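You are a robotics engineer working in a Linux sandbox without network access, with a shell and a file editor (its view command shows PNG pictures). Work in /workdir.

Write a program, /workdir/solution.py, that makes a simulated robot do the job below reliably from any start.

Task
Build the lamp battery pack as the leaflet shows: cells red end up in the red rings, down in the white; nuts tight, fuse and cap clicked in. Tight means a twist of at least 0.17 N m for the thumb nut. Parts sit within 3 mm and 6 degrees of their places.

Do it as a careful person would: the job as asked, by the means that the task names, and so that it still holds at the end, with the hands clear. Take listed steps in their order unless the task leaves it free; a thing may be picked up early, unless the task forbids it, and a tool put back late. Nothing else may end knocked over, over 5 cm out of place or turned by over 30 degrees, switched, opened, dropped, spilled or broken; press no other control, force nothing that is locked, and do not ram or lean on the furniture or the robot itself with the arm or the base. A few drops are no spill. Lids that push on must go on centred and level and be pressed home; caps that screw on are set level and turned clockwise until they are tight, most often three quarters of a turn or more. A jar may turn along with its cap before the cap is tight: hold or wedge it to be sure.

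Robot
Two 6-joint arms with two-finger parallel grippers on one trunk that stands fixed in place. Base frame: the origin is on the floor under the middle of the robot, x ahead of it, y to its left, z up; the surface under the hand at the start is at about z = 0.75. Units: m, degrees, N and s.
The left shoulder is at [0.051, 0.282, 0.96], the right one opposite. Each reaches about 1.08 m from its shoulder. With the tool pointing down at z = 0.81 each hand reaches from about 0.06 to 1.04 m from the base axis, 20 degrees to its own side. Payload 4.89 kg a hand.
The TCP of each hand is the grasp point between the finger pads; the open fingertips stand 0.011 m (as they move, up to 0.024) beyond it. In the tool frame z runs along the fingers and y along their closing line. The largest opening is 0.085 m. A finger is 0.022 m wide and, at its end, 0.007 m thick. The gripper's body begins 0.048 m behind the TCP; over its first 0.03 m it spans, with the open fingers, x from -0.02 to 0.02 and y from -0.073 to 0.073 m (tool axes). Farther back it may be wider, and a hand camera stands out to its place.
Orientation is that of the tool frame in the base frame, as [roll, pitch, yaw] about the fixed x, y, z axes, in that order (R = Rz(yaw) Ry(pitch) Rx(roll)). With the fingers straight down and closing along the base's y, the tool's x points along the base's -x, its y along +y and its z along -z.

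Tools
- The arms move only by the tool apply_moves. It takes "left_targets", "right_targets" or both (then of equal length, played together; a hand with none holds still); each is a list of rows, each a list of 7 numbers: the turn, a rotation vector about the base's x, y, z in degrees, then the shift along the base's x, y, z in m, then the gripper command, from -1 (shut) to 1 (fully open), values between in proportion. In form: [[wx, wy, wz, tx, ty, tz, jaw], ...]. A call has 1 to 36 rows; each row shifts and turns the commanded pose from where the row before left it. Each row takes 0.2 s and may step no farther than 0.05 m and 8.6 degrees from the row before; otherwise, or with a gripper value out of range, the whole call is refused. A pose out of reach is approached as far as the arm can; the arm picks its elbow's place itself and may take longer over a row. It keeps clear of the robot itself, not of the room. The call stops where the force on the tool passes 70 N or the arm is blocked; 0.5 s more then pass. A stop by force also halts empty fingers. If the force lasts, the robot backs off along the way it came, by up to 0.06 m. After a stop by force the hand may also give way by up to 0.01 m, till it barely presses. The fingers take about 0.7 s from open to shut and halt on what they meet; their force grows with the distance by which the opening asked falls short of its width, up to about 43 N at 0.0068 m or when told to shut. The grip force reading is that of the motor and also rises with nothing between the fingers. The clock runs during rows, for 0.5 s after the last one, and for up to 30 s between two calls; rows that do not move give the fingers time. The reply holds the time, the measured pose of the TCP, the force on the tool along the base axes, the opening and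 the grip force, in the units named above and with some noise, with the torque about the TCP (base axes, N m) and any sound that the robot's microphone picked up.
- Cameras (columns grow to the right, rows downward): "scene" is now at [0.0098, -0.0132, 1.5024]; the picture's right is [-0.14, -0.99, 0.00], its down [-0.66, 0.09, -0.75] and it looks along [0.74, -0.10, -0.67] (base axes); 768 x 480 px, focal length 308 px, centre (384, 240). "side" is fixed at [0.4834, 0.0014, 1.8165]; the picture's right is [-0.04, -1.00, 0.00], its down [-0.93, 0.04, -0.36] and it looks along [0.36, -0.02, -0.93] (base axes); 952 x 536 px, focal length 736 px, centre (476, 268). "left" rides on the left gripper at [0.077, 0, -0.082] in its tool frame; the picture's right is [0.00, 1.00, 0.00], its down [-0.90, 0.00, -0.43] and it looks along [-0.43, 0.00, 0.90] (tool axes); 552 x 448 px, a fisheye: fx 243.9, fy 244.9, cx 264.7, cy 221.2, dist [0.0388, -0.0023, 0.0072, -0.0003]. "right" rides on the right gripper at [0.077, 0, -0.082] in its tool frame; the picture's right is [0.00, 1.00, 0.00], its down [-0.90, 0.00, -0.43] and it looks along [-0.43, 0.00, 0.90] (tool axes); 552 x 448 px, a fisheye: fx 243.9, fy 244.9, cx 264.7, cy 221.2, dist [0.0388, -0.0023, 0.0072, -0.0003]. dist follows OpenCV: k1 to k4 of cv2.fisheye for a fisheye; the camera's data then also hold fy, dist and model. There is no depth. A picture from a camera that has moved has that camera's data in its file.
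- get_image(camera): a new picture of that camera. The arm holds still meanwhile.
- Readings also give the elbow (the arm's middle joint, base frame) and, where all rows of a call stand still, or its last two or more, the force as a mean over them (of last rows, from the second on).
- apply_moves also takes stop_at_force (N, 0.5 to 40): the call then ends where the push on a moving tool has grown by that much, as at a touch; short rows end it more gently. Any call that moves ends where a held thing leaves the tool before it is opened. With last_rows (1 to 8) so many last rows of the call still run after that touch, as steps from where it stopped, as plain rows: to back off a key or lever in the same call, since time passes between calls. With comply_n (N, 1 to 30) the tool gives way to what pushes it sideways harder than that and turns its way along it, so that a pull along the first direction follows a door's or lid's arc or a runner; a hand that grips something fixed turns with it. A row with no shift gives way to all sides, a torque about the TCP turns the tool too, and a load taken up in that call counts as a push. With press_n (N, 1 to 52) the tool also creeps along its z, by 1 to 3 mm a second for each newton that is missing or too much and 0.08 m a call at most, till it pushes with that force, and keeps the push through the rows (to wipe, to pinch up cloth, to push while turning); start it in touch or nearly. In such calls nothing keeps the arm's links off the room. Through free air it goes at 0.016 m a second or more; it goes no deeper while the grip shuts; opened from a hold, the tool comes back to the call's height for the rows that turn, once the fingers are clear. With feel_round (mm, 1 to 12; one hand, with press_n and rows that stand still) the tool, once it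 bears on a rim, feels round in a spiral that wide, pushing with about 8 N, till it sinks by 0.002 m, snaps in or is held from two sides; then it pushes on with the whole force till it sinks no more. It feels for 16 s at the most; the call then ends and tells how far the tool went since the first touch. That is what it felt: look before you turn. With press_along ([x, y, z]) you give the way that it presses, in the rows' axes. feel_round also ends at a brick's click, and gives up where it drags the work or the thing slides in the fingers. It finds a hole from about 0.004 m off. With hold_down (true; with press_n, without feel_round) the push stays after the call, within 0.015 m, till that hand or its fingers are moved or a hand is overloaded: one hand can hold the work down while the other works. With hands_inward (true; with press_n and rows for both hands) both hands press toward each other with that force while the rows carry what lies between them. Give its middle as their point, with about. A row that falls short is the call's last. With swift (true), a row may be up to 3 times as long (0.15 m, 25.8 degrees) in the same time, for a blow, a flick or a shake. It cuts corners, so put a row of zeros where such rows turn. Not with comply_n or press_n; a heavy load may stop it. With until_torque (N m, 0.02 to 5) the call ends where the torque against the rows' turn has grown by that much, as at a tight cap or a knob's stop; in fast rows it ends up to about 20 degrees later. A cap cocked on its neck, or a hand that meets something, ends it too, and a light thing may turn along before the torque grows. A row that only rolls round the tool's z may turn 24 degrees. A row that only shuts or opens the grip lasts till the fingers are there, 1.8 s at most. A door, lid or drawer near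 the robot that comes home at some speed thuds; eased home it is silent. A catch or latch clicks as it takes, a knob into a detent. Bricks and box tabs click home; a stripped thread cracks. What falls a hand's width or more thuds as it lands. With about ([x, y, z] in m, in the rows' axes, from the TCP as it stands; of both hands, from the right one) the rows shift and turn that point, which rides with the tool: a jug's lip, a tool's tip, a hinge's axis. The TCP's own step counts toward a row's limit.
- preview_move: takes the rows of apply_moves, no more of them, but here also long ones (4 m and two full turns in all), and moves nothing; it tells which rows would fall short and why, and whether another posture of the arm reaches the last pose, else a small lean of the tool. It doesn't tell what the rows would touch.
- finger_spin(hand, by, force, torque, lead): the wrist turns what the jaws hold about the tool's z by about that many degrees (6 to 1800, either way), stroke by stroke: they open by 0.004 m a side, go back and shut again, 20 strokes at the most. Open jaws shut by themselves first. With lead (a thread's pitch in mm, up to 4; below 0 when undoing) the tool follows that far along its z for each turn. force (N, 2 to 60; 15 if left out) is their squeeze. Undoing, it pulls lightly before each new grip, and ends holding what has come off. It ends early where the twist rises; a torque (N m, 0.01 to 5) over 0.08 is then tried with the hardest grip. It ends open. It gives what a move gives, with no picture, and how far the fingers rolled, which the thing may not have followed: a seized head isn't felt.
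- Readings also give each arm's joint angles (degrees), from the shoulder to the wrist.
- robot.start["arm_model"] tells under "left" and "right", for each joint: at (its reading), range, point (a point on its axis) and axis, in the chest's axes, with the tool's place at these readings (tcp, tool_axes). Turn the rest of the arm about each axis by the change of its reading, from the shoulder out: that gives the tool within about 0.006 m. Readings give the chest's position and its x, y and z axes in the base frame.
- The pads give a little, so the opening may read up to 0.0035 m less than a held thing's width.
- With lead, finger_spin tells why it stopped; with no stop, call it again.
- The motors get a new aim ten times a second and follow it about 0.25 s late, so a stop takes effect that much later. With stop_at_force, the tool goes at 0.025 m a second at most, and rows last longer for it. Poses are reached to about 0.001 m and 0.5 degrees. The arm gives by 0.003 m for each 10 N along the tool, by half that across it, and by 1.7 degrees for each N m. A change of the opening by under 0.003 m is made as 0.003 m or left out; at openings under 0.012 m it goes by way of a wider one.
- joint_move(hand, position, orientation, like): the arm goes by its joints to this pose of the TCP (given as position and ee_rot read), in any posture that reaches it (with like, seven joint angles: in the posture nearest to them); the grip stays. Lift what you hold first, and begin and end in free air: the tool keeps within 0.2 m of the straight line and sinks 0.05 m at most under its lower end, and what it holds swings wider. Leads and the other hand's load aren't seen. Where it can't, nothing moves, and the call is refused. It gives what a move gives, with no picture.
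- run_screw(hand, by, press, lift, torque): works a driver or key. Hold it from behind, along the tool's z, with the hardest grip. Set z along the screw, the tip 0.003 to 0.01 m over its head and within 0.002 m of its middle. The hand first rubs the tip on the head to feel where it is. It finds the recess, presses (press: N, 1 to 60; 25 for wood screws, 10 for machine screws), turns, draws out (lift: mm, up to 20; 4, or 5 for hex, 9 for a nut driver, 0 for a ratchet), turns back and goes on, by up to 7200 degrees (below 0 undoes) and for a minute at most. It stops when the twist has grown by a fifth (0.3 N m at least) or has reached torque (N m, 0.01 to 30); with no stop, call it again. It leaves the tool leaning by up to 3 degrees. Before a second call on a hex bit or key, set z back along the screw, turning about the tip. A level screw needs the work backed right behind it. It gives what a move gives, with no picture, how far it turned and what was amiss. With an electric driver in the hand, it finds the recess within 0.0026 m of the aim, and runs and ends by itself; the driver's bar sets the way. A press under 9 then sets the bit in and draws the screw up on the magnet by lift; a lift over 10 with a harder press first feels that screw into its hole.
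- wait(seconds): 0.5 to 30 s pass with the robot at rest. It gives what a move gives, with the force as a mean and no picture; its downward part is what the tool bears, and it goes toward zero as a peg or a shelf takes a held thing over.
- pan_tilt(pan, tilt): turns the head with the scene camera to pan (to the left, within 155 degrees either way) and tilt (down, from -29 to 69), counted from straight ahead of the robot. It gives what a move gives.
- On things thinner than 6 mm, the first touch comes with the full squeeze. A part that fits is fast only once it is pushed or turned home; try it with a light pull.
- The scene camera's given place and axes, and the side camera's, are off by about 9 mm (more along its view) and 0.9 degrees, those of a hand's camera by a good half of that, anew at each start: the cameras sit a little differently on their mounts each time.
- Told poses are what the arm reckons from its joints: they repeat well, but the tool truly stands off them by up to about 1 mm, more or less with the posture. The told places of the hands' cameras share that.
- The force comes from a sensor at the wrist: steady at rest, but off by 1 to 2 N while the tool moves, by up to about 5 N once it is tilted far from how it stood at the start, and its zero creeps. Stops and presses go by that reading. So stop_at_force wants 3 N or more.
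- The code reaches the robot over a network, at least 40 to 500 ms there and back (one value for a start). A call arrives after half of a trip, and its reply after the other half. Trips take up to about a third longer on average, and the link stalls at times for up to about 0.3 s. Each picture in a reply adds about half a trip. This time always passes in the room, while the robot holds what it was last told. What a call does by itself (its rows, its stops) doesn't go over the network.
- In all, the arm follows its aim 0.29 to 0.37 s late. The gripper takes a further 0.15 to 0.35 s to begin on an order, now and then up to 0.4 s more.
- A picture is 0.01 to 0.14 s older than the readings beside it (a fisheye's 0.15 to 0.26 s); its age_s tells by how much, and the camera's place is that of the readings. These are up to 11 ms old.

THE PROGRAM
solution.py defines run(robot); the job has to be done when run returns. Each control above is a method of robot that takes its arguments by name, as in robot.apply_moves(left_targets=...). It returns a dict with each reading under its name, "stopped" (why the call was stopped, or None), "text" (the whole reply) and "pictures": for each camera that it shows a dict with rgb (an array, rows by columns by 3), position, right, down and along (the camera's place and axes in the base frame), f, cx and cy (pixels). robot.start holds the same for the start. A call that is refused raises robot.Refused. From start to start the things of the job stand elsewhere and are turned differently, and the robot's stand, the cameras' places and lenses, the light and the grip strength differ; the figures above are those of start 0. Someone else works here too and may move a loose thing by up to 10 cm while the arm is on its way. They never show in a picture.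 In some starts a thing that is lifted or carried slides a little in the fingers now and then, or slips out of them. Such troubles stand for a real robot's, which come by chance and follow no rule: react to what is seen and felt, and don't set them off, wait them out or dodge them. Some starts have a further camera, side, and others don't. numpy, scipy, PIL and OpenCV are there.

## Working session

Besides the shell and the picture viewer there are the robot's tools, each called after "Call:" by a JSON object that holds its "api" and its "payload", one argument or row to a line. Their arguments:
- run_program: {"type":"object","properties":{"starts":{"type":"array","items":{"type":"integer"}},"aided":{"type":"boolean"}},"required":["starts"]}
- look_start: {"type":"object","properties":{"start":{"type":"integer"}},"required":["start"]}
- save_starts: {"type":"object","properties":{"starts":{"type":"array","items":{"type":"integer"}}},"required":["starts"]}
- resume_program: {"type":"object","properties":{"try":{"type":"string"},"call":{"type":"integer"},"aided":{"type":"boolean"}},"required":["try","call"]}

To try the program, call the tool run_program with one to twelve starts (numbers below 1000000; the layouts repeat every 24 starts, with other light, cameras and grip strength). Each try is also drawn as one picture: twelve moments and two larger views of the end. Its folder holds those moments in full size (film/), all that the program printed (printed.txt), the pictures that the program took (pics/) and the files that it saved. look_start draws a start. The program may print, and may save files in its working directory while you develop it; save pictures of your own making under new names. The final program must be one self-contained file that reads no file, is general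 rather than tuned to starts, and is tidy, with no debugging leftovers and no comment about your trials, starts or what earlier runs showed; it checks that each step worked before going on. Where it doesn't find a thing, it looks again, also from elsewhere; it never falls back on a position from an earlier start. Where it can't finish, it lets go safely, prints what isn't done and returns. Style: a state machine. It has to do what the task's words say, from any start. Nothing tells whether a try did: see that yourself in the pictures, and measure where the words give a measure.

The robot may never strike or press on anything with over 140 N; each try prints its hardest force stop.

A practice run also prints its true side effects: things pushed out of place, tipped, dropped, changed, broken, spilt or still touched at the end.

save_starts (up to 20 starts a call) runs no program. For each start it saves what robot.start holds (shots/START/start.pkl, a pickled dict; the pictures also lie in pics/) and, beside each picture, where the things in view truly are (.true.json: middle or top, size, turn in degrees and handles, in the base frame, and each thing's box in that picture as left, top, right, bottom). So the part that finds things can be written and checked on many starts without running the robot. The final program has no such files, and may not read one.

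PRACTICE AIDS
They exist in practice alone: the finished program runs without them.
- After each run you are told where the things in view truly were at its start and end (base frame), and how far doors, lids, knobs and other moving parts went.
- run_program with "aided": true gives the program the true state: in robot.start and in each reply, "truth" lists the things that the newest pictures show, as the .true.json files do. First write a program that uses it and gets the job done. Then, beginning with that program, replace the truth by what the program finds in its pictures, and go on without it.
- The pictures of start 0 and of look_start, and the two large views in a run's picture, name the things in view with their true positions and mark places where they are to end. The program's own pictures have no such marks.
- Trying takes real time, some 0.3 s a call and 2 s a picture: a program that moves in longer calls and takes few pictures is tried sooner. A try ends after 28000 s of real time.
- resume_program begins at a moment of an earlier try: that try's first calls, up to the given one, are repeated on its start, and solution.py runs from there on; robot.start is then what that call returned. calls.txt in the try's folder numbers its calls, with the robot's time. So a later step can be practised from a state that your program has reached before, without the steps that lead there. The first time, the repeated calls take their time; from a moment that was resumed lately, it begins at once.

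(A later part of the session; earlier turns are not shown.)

```bash
cd /workdir && cat src/30_arm.py src/40_camera.py src/45_vision.py
```

```text
# --------------------------------------------------------------------------- the arms

SIDES = {"left": 1, "right": -1}
SHOULDER = np.array([0.06, 0.42, 0.0])   # left arm's base in the chest's frame
UPPER_ARM, FOREARM, WRIST_ASIDE, WRIST_AHEAD, TOOL_LENGTH = 0.425, 0.392, 0.134, 0.1, 0.242
JOINT_LOW = np.array([-165, -90, 12, -60, 25, -171])
JOINT_HIGH = np.array([165, 108, 158, 265, 155, 171])
FULL_OPENING = 0.085
PAD_HALF_WIDTH = 0.011
FINGERS_DOWN = np.diag([-1.0, 1.0, -1.0])


def tool_rotation(yaw, tilt=0.0):
    """Fingers down, tilted about their closing line towards the heading yaw."""
    return turn(EZ, yaw) @ turn(EY, -tilt) @ FINGERS_DOWN


def fingertip_reach(opening):
    """How far the fingertips stand beyond the TCP."""
    return math.sqrt(0.0575 ** 2 - (opening / 2 - 0.0057) ** 2) - 0.0333


@functools.lru_cache(None)
def gripper_solids(opening_mm):
    """The fingers, and the body behind them, in the tool's frame."""
    half, tip = opening_mm / 2, fingertip_reach(opening_mm * MM) / MM
    fingers, body = [], [box(40, 76, (-110, -48)), box((-55, -20), 34, (-125, -78)), rod(82, (-200, -108))]
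    for s in (1, -1):
        fingers += [box(22, (s * half, s * (half + 7)), (tip - 38, tip)),
                    box(15, (s * (half + 7), s * (half + 13)), (tip - 42, tip - 7))]
        body.append(box(28, (s * half, s * (half + 35)), (tip - 58, tip - 41)))
        for width, a, b in ((28, (half + 27, tip - 53), (57, -80)), (39, (half + 7, tip - 58), (13, -88))):
            start, end = np.array([0, s * a[0], a[1]]), np.array([0, s * b[0], b[1]])
            link = box(width, 17, (0, np.linalg.norm(end - start)))
            body.append(link.moved(pose(start * MM, swing(EZ, unit(end - start)))))
    return fingers, body


@functools.lru_cache(None)
def gripper_points(opening_mm):
    fingers, body = gripper_solids(opening_mm)
    camera = box((40, 102), 36, (-135, -76))
    tips = [(x, s * opening_mm * MM / 2, fingertip_reach(opening_mm * MM))
            for x in np.linspace(-PAD_HALF_WIDTH, PAD_HALF_WIDTH, 15) for s in (1, -1)]
    return (np.concatenate([s.skin(5.5 * MM) for s in fingers] + [tips]),
            np.concatenate([s.skin(14 * MM) for s in body + [camera]]))


class Kinematics:
    """Closed-form kinematics of one arm, elbow up; the right arm mirrors the left."""

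    def __init__(self, side, chest):
        self.mirror = np.array([1.0, SIDES[side], 1.0])
        self.base = np.asarray(chest) * self.mirror + SHOULDER

    def joints(self, T):
        """Joint angles for a tool pose; None where the links don't reach."""
        x, z = T[:3, 0] * self.mirror, T[:3, 2] * self.mirror
        wrist = T[:3, 3] * self.mirror - TOOL_LENGTH * z - self.base
        bearing = math.atan2(wrist[1], wrist[0]) + math.asin(min(1, WRIST_ASIDE / math.hypot(*wrist[:2])))
        ahead = np.array([math.cos(bearing), math.sin(bearing), 0])
        aside = np.array([-ahead[1], ahead[0], 0])
        axis = unit(cross(z, aside))
        end = wrist - WRIST_AHEAD * axis
        r, h = end @ ahead, end[2]
        bend = (r * r + h * h - UPPER_ARM ** 2 - FOREARM ** 2) / (2 * UPPER_ARM * FOREARM)
        if abs(bend) > 1:
            return None
        q3 = math.acos(bend)
        q2 = math.atan2(r, h) - math.atan2(FOREARM * math.sin(q3), UPPER_ARM + FOREARM * bend)
        q4 = q2 + q3 - math.atan2(-axis[2], axis @ ahead)
        return np.degrees([-bearing, q2, q3, q4, math.acos(np.clip(-z @ aside, -1, 1)),
                           math.atan2(cross(axis, x) @ z, -axis @ x)])

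    def solve(self, T):
        """Joint angles well within their ranges, or None."""
        q = self.joints(T)
        return q if q is not None and (q > JOINT_LOW).all() and (q < JOINT_HIGH).all() else None

    def forward(self, q):
        """The tool's pose, and points along the middle of the forearm and the wrist."""
        ahead, aside = level(-q[0]), level(90 - q[0])
        elbow = self.base + UPPER_ARM * (turn(aside, q[1]) @ EZ)
        end = elbow + FOREARM * (turn(aside, q[1] + q[2]) @ EZ)
        axis = turn(aside, q[1] + q[2] - q[3]) @ ahead
        knuckle = end - WRIST_ASIDE * aside
        wrist = knuckle + WRIST_AHEAD * axis
        z = turn(axis, q[4]) @ -aside
        x = turn(-z, q[5]) @ -axis
        spine = np.array([(elbow + end) / 2, end, end + 0.03 * aside, (end + knuckle) / 2, knuckle,
                          knuckle - 0.02 * axis, (knuckle + wrist) / 2, wrist, wrist - 0.02 * z]) * self.mirror
        x, z, tcp = x * self.mirror, z * self.mirror, (wrist + TOOL_LENGTH * z) * self.mirror
        return pose(tcp, np.stack([x, cross(z, x), z], 1)), spine


# --------------------------------------------------------------------------- pictures


class Lens:
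    """A hand camera's fisheye."""

    def __init__(self, picture):
        self.focal = float(picture["f"]), float(picture["fy"])
        self.centre = float(picture["cx"]), float(picture["cy"])
        self.size = np.array(picture["rgb"].shape[1::-1])
        self.dist = [float(k) for k in picture["dist"]]
        self.angles = np.linspace(0, 1.5, 300)
        self.radii = self.radius(self.angles)

    def radius(self, angle):
        (k1, k2, k3, k4), square = self.dist, angle * angle
        return angle * (1 + square * (k1 + square * (k2 + square * (k3 + square * k4))))

    def project(self, v):
        x, y, z = v[..., 0], v[..., 1], v[..., 2]
        off = np.sqrt(x * x + y * y) + 1e-12
        scale = self.radius(np.minimum(np.arctan2(off, z), 1.5)) / off
        return np.stack([x * scale * self.focal[0] + self.centre[0], y * scale * self.focal[1] + self.centre[1]], -1)

    def rays(self, pixels):
        flat = (pixels - self.centre) / self.focal
        radius = np.hypot(flat[..., :1], flat[..., 1:]) + 1e-12
        angle = np.interp(radius, self.radii, self.angles)
        return np.concatenate([flat / radius * np.sin(angle), np.cos(angle)], -1)


def sample(image, pixels):
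    """The image's values at these pixels, interpolated."""
    flat = pixels.reshape(-1, 2).astype(np.float32)
    grid = np.resize(flat, (len(flat) // 1000 + 1, 1000, 2))
    values = cv2.remap(image, grid, None, cv2.INTER_LINEAR)
    return values.reshape(-1, *image.shape[2:])[:len(flat)].reshape(*pixels.shape[:-1], *image.shape[2:])


def ramp(value, zero, one):
    return np.clip((value - zero) / (one - zero), 0, 1)


def filled_in(image, width):
    """The image with its dark gaps up to this width filled."""
    return cv2.morphologyEx(image, cv2.MORPH_CLOSE, np.ones((width, width), np.uint8))


HUES = {"red": (-25, 12), "orange": (13, 32), "gold": (30, 68), "green": (72, 145), "teal": (157, 190)}
HOLDER_GREY = np.array([0.96, 1.0, 1.035])


class View:
    """A picture from a hand camera, and the hand's state when it was taken."""

    def __init__(self, hand, picture):
        self.hand, self.lens, self.rgb = hand, Lens(picture), picture["rgb"]
        axes = np.stack([picture[name] for name in ("right", "down", "along")], 1)
        self.told = pose(picture["position"], Rotation.from_matrix(axes).as_matrix())
        self.tool, self.opening = hand.told, hand.opening
        self.settle()

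    def settle(self):
        """Takes over the hand's present calibration."""
        self.T = inverse(self.hand.jig) @ self.told @ self.hand.mount
        self.eye, self.back, self.tints = self.T[:3, 3], inverse(self.T), {}

    @property
    def light(self):
        """The picture in linear light, in which blur doesn't shift an edge."""
        return cv2.LUT(self.rgb, np.linspace(0, 1, 256, dtype=np.float32) ** 2.2)

    def project(self, points):
        back = self.back.astype(points.dtype)
        return self.lens.project(points @ back[:3, :3].T + back[:3, 3])

    def rays(self, pixels):
        return self.lens.rays(pixels) @ self.T[:3, :3].T

    def frames(self, pixels, border=4):
        """Which pixels lie in the picture's lit circle."""
        x, y, lens = pixels[..., 0], pixels[..., 1], self.lens
        return (np.minimum(x, y) > border) & (x < lens.size[0] - 1 - border) & (y < lens.size[1] - 1 - border) \
            & ((x - lens.centre[0]) ** 2 + (y - lens.centre[1]) ** 2 < (1.06 * lens.focal[0] - border) ** 2)

    def gripper(self, grown):
        fingers, body = gripper_solids(round(self.opening / MM))
        tool = inverse(self.hand.jig) @ self.tool
        return [s.moved(tool).grown(grown) for s in fingers] + [s.moved(tool).grown(3 * grown) for s in body]

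    def sees(self, points, solids=()):
        """Which points are in the picture, hidden neither by the gripper nor by these solids."""
        depth, _ = cast([*solids, *self.gripper(2 * MM)], self.eye, unit(points - self.eye))
        return self.frames(self.project(points)) & (depth > np.linalg.norm(points - self.eye, axis=-1) - MM)

    def tint(self, paint):
        """How well each pixel suits a paint, from 0 to 255."""
        if paint not in self.tints:
            colour = cv2.GaussianBlur((self.rgb / self.hand.grey).astype(np.float32), (0, 0), 0.6)
            hue, saturation, value = cv2.split(cv2.cvtColor(colour, cv2.COLOR_RGB2HSV))
            brightest = min(1.9, 250 / self.hand.grey[1])
            if paint in HUES:
                hue = (hue + 60) % 360 - 60
                hue *= 1 - 0.28 * (hue < 70) * ramp(np.float32(self.rgb[..., 0]), 240, 254)   # clipping yellows a red
                low, high = HUES[paint]
                hued = ramp(hue, low - 3, low + 3) * ramp(hue, high + 3, high - 3)
                tint = hued * ramp(saturation, 0.33, 0.53) * ramp(saturation * value, 0.06, 0.14)
                if paint == "gold":   # a lamp's glare whitens all of a face but its rim
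                    rim = hued * ramp(colour[..., 1] - colour[..., 2], 0.17 * brightest, 0.3 * brightest)
                    tint = np.maximum(tint, filled_in(rim, 55) * ramp(colour[..., 1], 0.72 * brightest, 0.85 * brightest))
            elif paint == "black":
                tint = ramp(value, 0.8, 0.35) * ramp(saturation * value, 0.2, 0.1)
            elif paint == "knob":
                tint = ramp(value, 1.1, 0.6) * ramp(filled_in(self.tint("white"), 55) / 255, 0.1, 0.4)
            elif paint == "white":
                tint = ramp(value * (1 - saturation), 0.55 * brightest, brightest)
            else:
                tint = ramp(saturation, 0.2, 0.08) * ramp(value, 0.4, 0.7)
            self.tints[paint] = np.uint8(255 * tint)
        return self.tints[paint]

    def suits(self, paint, pixels):
        return sample(self.tint(paint), pixels) / 255


# --------------------------------------------------------------------------- measuring parts

WEIGHTS = {"black": 0.6, "white": 0.15, "steel": 0.6, "": 0.0}   # how telling the dull paints are


class Trace:
    """Points on a part's outline, and where one picture shows that outline."""

    def __init__(self, part, view, others, reach):
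        self.view = view
        eye = transform(inverse(part.T), view.eye)
        points, tangents = map(np.concatenate, zip(*(s.outline(eye, part.kind.spacing) for s in part.kind.solids)))
        pixels = view.project(transform(part.T, points))
        normals = unit(view.project(transform(part.T, points + 1e-4 * tangents)) - pixels)[:, ::-1] * (1, -1)

        # An outline point counts where it is in plain sight and has different paints on its two sides.
        own = part.solids()
        solids = own + list(others) + view.gripper(1.2 * MM)
        depth, index = cast(solids, view.eye, view.rays(pixels + normals * np.array([-0.5, 0, 0.5])[:, None, None]))
        distance = np.linalg.norm(points - eye, axis=1)
        paints = np.array([s.paint for s in solids] + [""])[index]
        mine = (index >= 0) & (index < len(own))
        keep = view.frames(pixels, reach + 4) & (depth[1] > distance - 0.5 * MM) & (paints[0] != paints[2]) \
            & (mine[0] | mine[2]) & (mine | (depth > distance - 1.5 * MM)).all(0)
        points, pixels, normals, paints, mine = points[keep], pixels[keep], normals[keep], paints[:, keep], mine[:, keep]

        # The change of paint along the normal gives the edge roughly; the change of colour there gives it finely.
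        steps = np.arange(-reach - 1, reach + 1.01, 0.5)
        line = pixels[:, None] + normals[:, None] * steps[:, None]
        lead = np.zeros(line.shape[:2])
        for paint in set(paints.ravel()) - {""}:
            lead += ((paints[0] == paint) * 1.0 - (paints[2] == paint))[:, None] * view.suits(paint, line)
        fall = lead[:, :-4] - lead[:, 4:]
        best = np.argmax(fall * np.exp(-0.5 * (steps[2:-2] / (1.5 * reach)) ** 2), 1)
        offset, steps = steps[2:-2][best], np.arange(-2.5, 2.51, 0.5)
        greyless = 0.8 * np.isin(paints, list(HUES)).any(0)[:, None]
        picture = view.light
        for _ in range(2):
            light = sample(picture, pixels[:, None] + normals[:, None] * (offset[:, None] + steps)[..., None])
            contrast = light[:, -3:].mean(1) - light[:, :3].mean(1)
            lighter = contrast.mean(1)
            contrast -= greyless * lighter[:, None]
            change = np.einsum("nsc,nc->ns", light[:, 2:] - light[:, :-2], unit(contrast)).clip(0) ** 2 + 1e-12
            offset = offset + change @ steps[1:-1] / change.sum(1)
        found = (fall[np.arange(len(best)), best] > 0.18) & (np.abs(offset) < reach + 1)

        self.expected = len(points)
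        self.points, self.normals = points[found], normals[found]
        self.seen = (pixels + normals * offset[:, None])[found]
        self.darkward = -(lighter / (light.mean((1, 2)) + 0.01)).clip(-1, 1)[found]

    def misses(self, T, bloom=0.0):
        """How many pixels the outline of a part at pose T lies off the one seen."""
        return ((self.view.project(transform(T, self.points)) - self.seen) * self.normals).sum(1) + bloom * self.darkward


def adjust(place, doubt, part, views, others, reaches):
    """Lays a part's outline on the pictures by changing the numbers that place() takes, each within its doubt.

    Returns the share of the outline that is then met.
    """
    x = np.zeros(len(doubt) + 1)
    for reach in reaches:
        traces = [Trace(part, view, others, reach) for view in views]
        slack = 0.4 + 0.15 * reach

        def residuals(x):
            place(x[:-1] * doubt)
            scaled = [(t.misses(part.T, x[-1]) / slack, 0.3 + len(t.points) / 100) for t in traces]
            return np.concatenate([np.sign(r) * np.sqrt(np.log1p(r * r) / share) for r, share in scaled] + [x])

        x = least_squares(residuals, x, diff_step=1e-3, max_nfev=8, method="trf").x
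        place(x[:-1] * doubt)
    met = sum((np.abs(t.misses(part.T, x[-1])) < 1).sum() for t in traces)
    return met / max(10, sum(t.expected for t in traces))


def nudged(T, change, axes=UPRIGHT):
    """A pose shifted (first three numbers) and turned (last three) about its own origin."""
    return pose(T[:3, 3] + axes @ change[:3], turn(axes @ change[3:], 1) @ T[:3, :3])


def fit(part, views, others, shift, lean, reaches=(5, 3, 2), axes=UPRIGHT):
    """Refines a part's pose, which is in doubt by shift (mm) and lean (degrees) along and about the axes."""
    start = part.T

    def place(change):
        part.T = nudged(start, change, axes)
        if part.kind.main.round:
            part.T = pose(part.position, swing(start[:3, 2], part.axis) @ start[:3, :3])

    return adjust(place, np.r_[np.ones(3) * shift * MM, np.ones(3) * lean], part, views, others, reaches)


def evidence(part, views, others):
    """How much of the pictures a part explains: a sum over its pixels, and the share of its main paint that is met."""
    own, total, met = part.solids() + [mark.moved(part.T) for mark in part.kind.marks], 0.0, []
    for view in views:
        hull = view.project(transform(part.T, part.kind.skin))
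        low, high = hull.min(0), hull.max(0)
        step = max(1.0, (high - low).max() / 40)
        pixels = np.mgrid[low[0]:high[0]:step, low[1]:high[1]:step].reshape(2, -1).T
        pixels = pixels[view.frames(pixels)]
        if len(pixels):
            index = cast(own + list(others) + view.gripper(2 * MM), view.eye, view.rays(pixels))[1]
            for k, solid in enumerate(own):
                suits = view.suits(solid.paint, pixels[index == k])
                total += WEIGHTS.get(solid.paint, 1.0) * (2 * suits - 1).sum() * step ** 2
                if k == 0 and len(suits) > 12:
                    met.append(suits.mean())
    return total, np.mean(met or 0)


def track(part, view, others, closing):
    """The pose of a held part in one picture. It may have slid down between the pads, which close along the given line."""
    across = unit(cross(closing, EZ))
    axes = np.stack([across, closing, cross(across, closing)], 1)
    near = Part(part.kind, part.T)
    met = fit(near, [view], others, (0.4, 0.15, 2.5), (0.3, 0.5, 1.0 if part.kind is COVER else 0.3), axes=axes)
    if met < 0.5 and part.kind is not CIRCUIT:
        far = max((Part(part.kind, shifted(part.T, -by * MM * axes[:, 2])) for by in range(4, 25, 4)),
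                  key=lambda slid: evidence(slid, [view], others)[0])
        if fit(far, [view], others, (0.7, 0.15, 3), (0.3, 0.5, 1), (6, 3, 2), axes) > met + 0.2 \
                and evidence(far, [view], others)[0] > evidence(near, [view], others)[0] + 350:
            return far.T
    return near.T


# --------------------------------------------------------------------------- the holder and the cameras

RING_CENTRES = np.array([(x, y, 0) for x, y, _ in RINGS]) * MM
RING_MATCH = 0.36


def spot_rings(view, span, yaws):
    """The best match of the holder's rings near the jig's origin: its score and the rings' middles."""
    xs, ys = (np.arange(-s, s, MM) for s in span)
    plane = np.stack(np.meshgrid(xs, ys, [0.0], indexing="ij"), -1)[:, :, 0]
    picture = sample(view.rgb, view.project(plane)).astype(np.float32)
    maps = {"red": np.maximum(picture[..., 0] - picture[..., 1], 0), "white": picture.min(2)}
    patch = np.stack(np.meshgrid(np.arange(-42, 43), np.arange(-58, 59), indexing="ij"), -1) * MM
    best = (-2, None)
    for yaw, scale in itertools.product(yaws, (0.94, 0.97, 1, 1.03, 1.06)):
        centres = RING_CENTRES @ turn(EZ, yaw).T * scale
        score = 0
        for paint, image in maps.items():
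            rings = centres[[p == paint for _, _, p in RINGS], :2]
            radius = np.linalg.norm(patch[:, :, None] - rings, axis=-1).min(-1) / scale
            score += cv2.matchTemplate(image, np.float32(ramp(np.abs(radius - 10.8 * MM), 2 * MM, MM)), cv2.TM_CCOEFF_NORMED) / 2
        i, j = np.unravel_index(score.argmax(), score.shape)
        if score[i, j] > best[0]:
            best = (score[i, j], centres + plane[i + 42, j + 58])
    return best


def find_holder(view):
    """Sets the hand's jig frame roughly, from one picture."""
    score, centres = spot_rings(view, (0.25, 0.4), range(-20, 21, 5))
    if score > RING_MATCH:
        yaw = heading(centres[:4].mean(0) - centres[4:].mean(0))
        view.hand.jig = view.hand.jig @ pose(centres.mean(0), turn(EZ, yaw))
        view.settle()
    return score > RING_MATCH


def calibrate(hand, views):
    """Finds the camera's mount, the jig's frame and the holder's grey from pictures of the empty holder."""
    def setter():
        mount, jig = hand.mount, hand.jig

        def place(change):
            hand.mount = mount @ nudged(pose(), change[:6])
            hand.jig = jig @ nudged(pose(), np.r_[change[6:9], 0, 0, change[9]])
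            for view in views:
                view.settle()
        return place

    matches = [(view, *spot_rings(view, (0.08, 0.09), (-4, 0, 4))) for view in views]
    pixels = [(view, view.project(centres)) for view, score, centres in matches if score > RING_MATCH]
    if len(pixels) < 4:
        return False
    doubt, place = np.array([0.01] * 3 + [1] * 3 + [0.02, 0.02, 0.05 * MM, 5]), setter()

    def residuals(x):
        place(x * doubt)
        return np.concatenate([(view.project(RING_CENTRES) - seen).ravel() for view, seen in pixels] + [x])

    x = least_squares(residuals, np.zeros(10), loss="soft_l1").x
    bare = np.array(list(itertools.product((-30, -15, 15, 30), (-70, -55, 55, 70), (0,)))) * MM
    hand.grey = np.median(np.concatenate([sample(v.rgb, v.project(bare))[v.sees(bare)] for v in views]), 0) / HOLDER_GREY
    place(x * doubt)
    return adjust(setter(), doubt, Part(HOLDER, pose()), views, FIXTURES, (3, 2, 1.5)) > 0.6
```

```bash
cd /workdir && cat src/47_find.py src/50_hand.py
```

```text
# --------------------------------------------------------------------------- finding parts

VOXEL = 4 * MM
WHOLE_TABLE = (np.array([-0.44, -0.6, TABLE_LEVEL + 3 * MM]), np.array([0.32, 0.6, 0.085]))


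def climb(score, positions, rotations, shift, lean, rounds=5, brood=360):
    """The pose with the best score, by random steps that shrink from round to round."""
    random = np.random.default_rng(0)
    for scale in 0.6 ** np.arange(rounds):
        parents = np.arange(brood) % len(positions)
        fresh = (np.arange(brood) >= len(positions))[:, None] * scale
        positions = positions[parents] + random.normal(size=(brood, 3)) * shift * fresh
        rotations = Rotation.from_rotvec(random.normal(size=(brood, 3)) * lean * fresh, True).as_matrix() @ rotations[parents]
        best = np.argsort(-score(positions, rotations))[:12]
        positions, rotations = positions[best], rotations[best]
    return pose(positions[0], rotations[0])


def scattered(cloud, positions, rotations):
    """A cloud of points at each of many poses."""
    return cloud @ rotations.transpose(0, 2, 1) + positions[:, None]


def guesses(kind, centre, views):
    """Poses that fill a kind's paint about a point: standing and lying, flat and askew, either way up."""
    main = kind.main
    cloud = Solid(pose(), main.half, main.round).skin(main.half.max() / 2.5)
    shift = main.half.max() / 4 * np.array([1, 1, 0.6])
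    ground = BOARD_LEVEL if (np.abs(centre[:2]) < FIXTURES[1].half[:2] - kind.radius).all() else TABLE_LEVEL

    def score(positions, rotations):
        points = scattered(cloud, positions, rotations).astype(np.float32)
        sunk = np.maximum(ground - points[..., 2].min(1), 0)
        return np.mean([view.suits(main.paint, view.project(points)).mean(1) for view in views], 0) - 30 * sunk

    for attitude in kind.attitudes:
        rotations = np.array([turn(EZ, yaw) @ attitude for yaw in range(0, 180, 15)])
        poses = [climb(score, np.tile(centre, (12, 1)), rotations, shift, (0, 0, 10))]
        poses.append(climb(score, poses[0][None, :3, 3], poses[0][None, :3, :3], shift / 3, 20))
        if kind is FUSE:   # its body is nearly square
            poses.append(pose(poses[0][:3, 3], turn(EZ, 90) @ poses[0][:3, :3]))
        for T, flip in itertools.product(poses, [UPRIGHT] if kind.wide else [UPRIGHT, INVERTED]):
            yield Part(kind, T @ pose(rotation=flip) @ inverse(main.T))


def refit(part, views, others, shift):
    """Fits a resting part, which counts as flat unless leaning suits the pictures clearly better."""
    flat, askew = Part(part.kind, part.levelled()), Part(part.kind, part.T)
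    met = 0.0
    if part.lean < 30:
        met, part.T = fit(flat, views, others, shift, (0.3, 0.3, 2 * shift)), flat.T
    if met < 0.9:
        leaning = [fit(askew, views, others, shift, 15, reaches) for reaches in ((6, 4), (4, 3, 2))][-1]
        if leaning > met + (0.15 if part.kind is CAP else 0.07):
            part.T, met = askew.T, leaning
    return met


def credit(part, views, others, shift):
    """Fits a guess at a part and tells how well it then accounts for the pictures; zero if it can't be so."""
    kind, flat = part.kind, part.lean < 1
    outlined = fit(part, views, others, shift, (0.3, 0.3, 2 * shift) if flat else 2.5 * shift)
    total, painted = evidence(part, views, others)
    bore = 4 * MM * (kind is NUT)   # a nut may sit round a stud or a peg
    ground = [solid for solid in others if solid.half[0] > 0.02] if kind is CAP else FIXTURES[:2]
    sunk = clearance(part.skin(), ground) < -4 * MM or clearance(part.position[None], others) < -bore
    if sunk or outlined < 0.2 or painted < 0.25:
        return 0.0
    weight = 0.2 if kind in (COVER, CAP) else 1   # their outlines say little about which way up they are
    return (total + min(0.03 * total, 50) * part.axis[2]) * outlined ** weight * (1 if flat else 0.85)


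def identify(kinds, centre, views, others):
    """The part that best accounts for a patch of paint about a point, or None."""
    views = sorted((v for v in views if v.sees(centre[None], others)[0]), key=lambda v: np.linalg.norm(v.eye - centre))[:7]
    credits = {}
    for kind in kinds if len(views) > 1 else ():
        weighed = [(*evidence(part, views, others), part) for part in guesses(kind, centre, views)]
        parts = [part for _, painted, part in sorted(weighed, key=lambda entry: -entry[0]) if painted > 0.25]
        flat, askew = [p for p in parts if p.lean < 1], [p for p in parts if p.lean >= 1]
        credits.update({part: credit(part, views, others, 6) for part in flat[:2 if kind.main.round else 4] + askew[:2]})
    if max(credits.values(), default=0) <= 0:
        return None
    best = max(credits, key=credits.get)
    frame = best.kind.main.T
    for R in best.kind.lookalikes:
        twin = Part(best.kind, best.T @ frame @ pose(rotation=R) @ inverse(frame))
        credits[twin] = credit(twin, views, others, 4)
    part = max(credits, key=credits.get)
    outlined = refit(part, views, others, 4)
    return part if outlined > 0.42 and outlined * evidence(part, views, others)[1] > 0.2 else None


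def discover(wanted, views, others, region=WHOLE_TABLE):
    """Finds loose parts in a region. Wanted is a list of kinds, one entry for each part that is looked for."""
    wanted, others, found = list(wanted), list(others), []
    voxels = np.mgrid[tuple(slice(a, b, VOXEL) for a, b in zip(*region))].astype(np.float32)
    shape, voxels = voxels.shape[1:], voxels.reshape(3, -1).T
    paints = list(dict.fromkeys(kind.main.paint for kind in KINDS if kind in wanted))
    votes, framed = np.zeros((len(paints), len(voxels)), np.float32), np.zeros(len(voxels), np.float32)
    for view in views:
        near = np.flatnonzero(np.linalg.norm(voxels - view.eye, axis=1) < 0.45)
        pixels = view.project(voxels[near])
        inside = view.frames(pixels)
        near, (columns, rows) = near[inside], pixels[inside].round().astype(int).T
        framed[near] += 1
        for tally, paint in zip(votes, paints):
            tally[near] += view.tint(paint)[rows, columns] / 255

    for tally, paint in zip(votes, paints):
        likely = np.flatnonzero(tally > np.maximum(1.5, 0.3 * framed))
        likely = likely[np.min([s.distance(voxels[likely]) for s in others], 0) > (5 * MM if paint == "knob" else MM)]
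        if not len(likely):
            continue
        seen = np.array([view.sees(voxels[likely], others) for view in views])
        suits = np.array([view.suits(paint, view.project(voxels[likely])) for view in views])
        filled = np.zeros(len(voxels), np.float32)
        filled[likely] = ramp((suits * seen).sum(0) / (seen.sum(0) + 1), 0.35, 0.85)
        failures = 0
        while failures < 6 and (kinds := [k for k in KINDS if k in wanted and k.main.paint == paint]):
            size = min(kind.main.half.max() for kind in kinds)
            dense = ndimage.gaussian_filter(filled.reshape(shape), 0.4 * size / VOXEL, mode="constant").ravel()
            if filled.max() < 0.2:
                break
            centre = voxels[dense.argmax()].astype(float)
            part = identify(kinds, centre, views, others)
            spent = np.linalg.norm(voxels[likely] - centre, axis=1) < (0.5 if part else 1.3) * size
            if part:
                spent |= np.min([s.distance(voxels[likely]) for s in part.solids()], 0) < 2 * VOXEL
                wanted.remove(part.kind)
                others += part.solids()
                found.append(part)
            failures += part is None
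            filled[likely[spent]] = 0
    return found


def find_leaflet(views, others):
    """The leaflet that leans behind the board, known by its white lower margin over the table; or None."""
    face = LEAFLET.main.T[:3, :3]
    along, up = np.linspace(-0.2, 0.2, 21), np.linspace(0.015, 0.075, 5)
    inner, outer = (np.array([(0, y, 5 * MM + inset) for y in along] + [(0, s * (0.21 - inset), z) for s in (1, -1) for z in up]) @ face.T
                    for inset in (4 * MM, -5 * MM))
    views = [view for view in views if view.eye[0] > -0.12]

    def score(positions, rotations):
        total = 0
        for view, (cloud, sign) in itertools.product(views, ((inner, 1), (outer, -1))):
            pixels = view.project(scattered(cloud, positions, rotations))
            total += sign * (view.suits("white", pixels) * view.frames(pixels)).sum(1)
        return total

    grid = np.array(list(itertools.product(np.arange(0.17, 0.26, 0.012), np.arange(-0.3, 0.3, 0.012), [TABLE_LEVEL])))
    leaflet = Part(LEAFLET, climb(score, grid, np.tile(UPRIGHT, (len(grid), 1, 1)), (0.01, 0.01, 0), (0, 0, 5), 6, 600))
    outlined = fit(leaflet, views, others, (5, 5, 1), (0.1, 3, 2), (8, 5, 3))
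    return leaflet if outlined > 0.25 else None


# --------------------------------------------------------------------------- moving

FINGER_MARGIN, BODY_MARGIN, ARM_MARGIN = 0.4 * MM, 3 * MM, 70 * MM
ROW_SHIFT, ROW_TURN, ROWS_PER_CALL = 0.04, 8.0, 36
PRESSES = (18, 32, 50)
DOWN = [0.0, 0.0, -1.0]


class Setback(Exception):
    """A step did not go as planned."""


class Link:
    """The robot and its newest readings."""

    def __init__(self, robot):
        self.robot = robot
        self.readings = robot.start
        self.sounds = ""

    def call(self, control, **arguments):
        try:
            reply = getattr(self.robot, control)(**arguments)
        except self.robot.Refused as refusal:
            raise Setback(f"{control} was refused: {refusal}") from None
        if "left_position" in reply:
            self.readings = reply
            self.sounds += "".join(line for line in reply["text"].splitlines() if line.startswith("heard"))
        return reply

    @property
    def clicked(self):
        return "snap" in self.sounds or "click" in self.sounds


def between(A, B, shift=ROW_SHIFT):
    """Poses along the straight way from A (left out) to B."""
    spin = rotation_vector(B[:3, :3] @ A[:3, :3].T)
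    way, angle = B[:3, 3] - A[:3, 3], np.linalg.norm(spin)
    count = max(1, math.ceil(max(np.linalg.norm(way) / shift, angle / ROW_TURN)))
    return [pose(A[:3, 3] + way * t, turn(unit(spin), angle * t) @ A[:3, :3]) for t in np.arange(1, count + 1) / count]


class Hand:
    """One arm with its gripper and camera. Poses are in the jig's frame."""

    def __init__(self, link, side):
        self.link, self.side, self.sign = link, side, SIDES[side]
        self.kinematics = Kinematics(side, link.readings["chest position"])
        self.jig = pose((0.8, 0, TABLE_HEIGHT - TABLE_LEVEL))   # the jig's frame, as this arm reckons it
        self.mount = pose()     # the camera's true frame in its told frame
        self.grey = np.full(3, 110.0)   # the camera's reading of a grey as light as the holder
        self.asked = min(self.opening, FULL_OPENING)
        self.load = None        # the part that is held
        self.grip = None        # its pose in the tool's frame, as last measured
        self.settled = None     # that pose when it was taken, or after its last slide
        self.pinched = 0.0      # the opening at which it was taken

    def reading(self, name):
        return self.link.readings[f"{self.side}_{name}"]

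    @property
    def opening(self):
        return self.reading("gripper_width")

    @property
    def told(self):
        return pose(self.reading("position"), Rotation.from_euler("xyz", self.reading("ee_rot"), True).as_matrix())

    @property
    def T(self):
        return inverse(self.jig) @ self.told

    @property
    def emptied(self):
        return self.opening < self.pinched - max(MM, 0.2 * self.pinched)

    @property
    def shoulder(self):
        return transform(inverse(self.jig), self.kinematics.base * self.kinematics.mirror)

    def joints(self, T):
        return self.kinematics.solve(self.jig @ T)

    def homeward(self, point):
        """The level direction from a point towards this arm's shoulder."""
        return unit((self.shoulder - point) * (1, 1, 0))

    def room(self, T, opening, solids, load=None):
        """How much room beyond the margins the arm has at a pose; below zero where it has none."""
        q = self.joints(T)
        if q is None:
            return -1.0
        fingers, body = gripper_points(round(opening / MM))
        spine = transform(inverse(self.jig), self.kinematics.forward(q)[1])
        tests = [(transform(T, fingers), FINGER_MARGIN), (transform(T, body), BODY_MARGIN), (spine, ARM_MARGIN)]
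        if load is not None:
            tests.append((transform(T, load), 0))
        least = 1.0
        for points, margin in tests:
            least = min(least, clearance(points, solids, margin + 0.03) - margin)
            if least < 0:
                break
        return least

    def follow(self, poses, rest=0, **options):
        """Goes through the poses, a row each, and rests for some rows; returns the last reply."""
        jaw = 2 * self.asked / FULL_OPENING - 1
        told = [self.told] + [self.jig @ T for T in poses]
        rows = [[*rotation_vector(B[:3, :3] @ A[:3, :3].T), *(B[:3, 3] - A[:3, 3]), jaw] for A, B in zip(told, told[1:])]
        rows = np.array(rows + [[0] * 6 + [jaw]] * rest, float).tolist()
        for first in range(0, len(rows), ROWS_PER_CALL):
            reply = self.link.call("apply_moves", **{f"{self.side}_targets": rows[first:first + ROWS_PER_CALL]}, **options)
            if reply["stopped"]:
                break
        return reply

    def go(self, poses):
        stopped = self.follow(poses, rest=1)["stopped"]
        self.check_load()
        if stopped:
            raise Setback(stopped)

    def set_opening(self, opening):
        self.asked = float(np.clip(opening, 0, FULL_OPENING))
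        return self.follow([], rest=1)

    def slide(self, T, shift=0.015):
        """Goes straight to a pose through free air."""
        self.go(between(self.T, T, shift))

    def home_in(self, T):
        """Goes to a pose nearby, unless the step is finer than the arm resolves."""
        distance, angle = mismatch(self.T, T)
        if distance > 0.6 * MM or angle > 0.4:
            self.slide(T)

    def rise(self, height):
        T = shifted(self.T, height * EZ)
        self.slide(T, 8 * MM)
        if self.T[2, 3] < T[2, 3] - 3 * MM:   # the first part of the way only eased a push
            self.slide(T, 8 * MM)

    def lower(self, T, step=4 * MM, force=5):
        """Goes straight towards a pose until it touches something; returns the height that is then left."""
        self.follow(between(self.T, T, step), stop_at_force=force)
        self.check_load()
        return self.T[2, 3] - T[2, 3]

    def push_down(self, force, **options):
        """Presses straight down; returns why the robot ended the push early, if it did."""
        return self.follow([], 6, press_n=force, press_along=DOWN, **options)["stopped"] or ""

    def press_home(self):
        """Presses ever harder until a click is heard, then eases off."""
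        for force in PRESSES:
            if not self.link.clicked:
                self.push_down(force)
        self.push_down(2)

    def check_load(self):
        """Keeps the held part's pose up to date, and objects if it has left the fingers."""
        if self.load is not None:
            self.load.T = self.T @ self.grip
            if self.emptied:
                raise Setback(f"the {self.load.kind.name} has left the {self.side} hand")

    def look(self):
        return View(self, self.link.call("get_image", camera=self.side)["pictures"][self.side])

    def sweep(self, A, B):
        """Poses from A (left out) to B along which all the joints turn evenly."""
        first, last = self.kinematics.joints(self.jig @ A), self.joints(B)
        if first is None or last is None:
            return None
        back, count = inverse(self.jig), math.ceil(np.abs(last - first).max() / ROW_TURN) + 1
        poses = [A]
        for t in np.arange(1, count + 1) / count:
            poses += between(poses[-1], back @ self.kinematics.forward(first + (last - first) * t)[0])
        return poses[1:]

    def route(self, A, B, opening, solids, load=None):
        """A free way between two poses: up, across and down, if possible above all loose parts. None if there is none."""
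        heights = max(A[2, 3], B[2, 3]) + np.array([0, 0.02, 0.04, 0.06, 0.08, 0.1, 0.12, 0.14])
        if np.linalg.norm((B - A)[:2, 3]) > 0.03:
            points = gripper_points(round(opening / MM))[0] if load is None else load
            safe = TALLEST - min((points @ T[2, :3]).min() for T in (A, B))
            heights = sorted(heights, key=lambda height: (height < safe, abs(height - safe)))
        for wanted, height, slant in itertools.product((10 * MM, 0), heights, (0, 0.5, 1.2)):
            ends = [shifted(T, (height - T[2, 3]) * (EZ + slant * self.homeward(T[:3, 3]))) for T in (A, B)]
            across = self.sweep(*ends)
            if across is None:
                continue
            up, down = between(A, ends[0], 0.02), between(ends[1], B, 0.02)
            spare = [min(wanted, self.room(T, opening, solids, load) - MM) for T in (A, B)]
            fine = [T for a, b in zip(ends[:1] + across, across) for T in between(a, b, 0.02)]
            if all(self.room(T, opening, solids, load) >= least
                   for leg, least in ((up, spare[0]), (down, spare[1]), (fine, min(spare))) for T in leg):
                return up + up[-1:] + across + across[-1:] + down
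        return None

    def travel(self, T, solids, opening=None):
        """Goes to a pose by a free way, opening or shutting empty fingers as it goes."""
        load = None if self.load is None else transform(self.grip, self.load.kind.skin)
        way = self.route(self.T, T, max(self.opening, opening or 0), solids, load)
        if way is None:
            raise Setback(f"no free way for the {self.side} hand")
        if opening is not None:
            self.asked = opening
        self.go(way + way[-1:])

    def viewpoint(self, point, yaw, tilt, distance, solids):
        """A pose from which the camera sees a point, drawn towards the shoulder as far as need be."""
        R = tool_rotation(yaw, tilt)
        for back in np.arange(0, 0.2, 0.02):
            T = pose(point - distance * R[:, 2] + back * self.homeward(point), R)
            if self.joints(shifted(T, (EZ - self.homeward(point)) * 0.008)) is not None \
                    and self.room(T, FULL_OPENING, solids) > 0.012:
                return T
        return None
```

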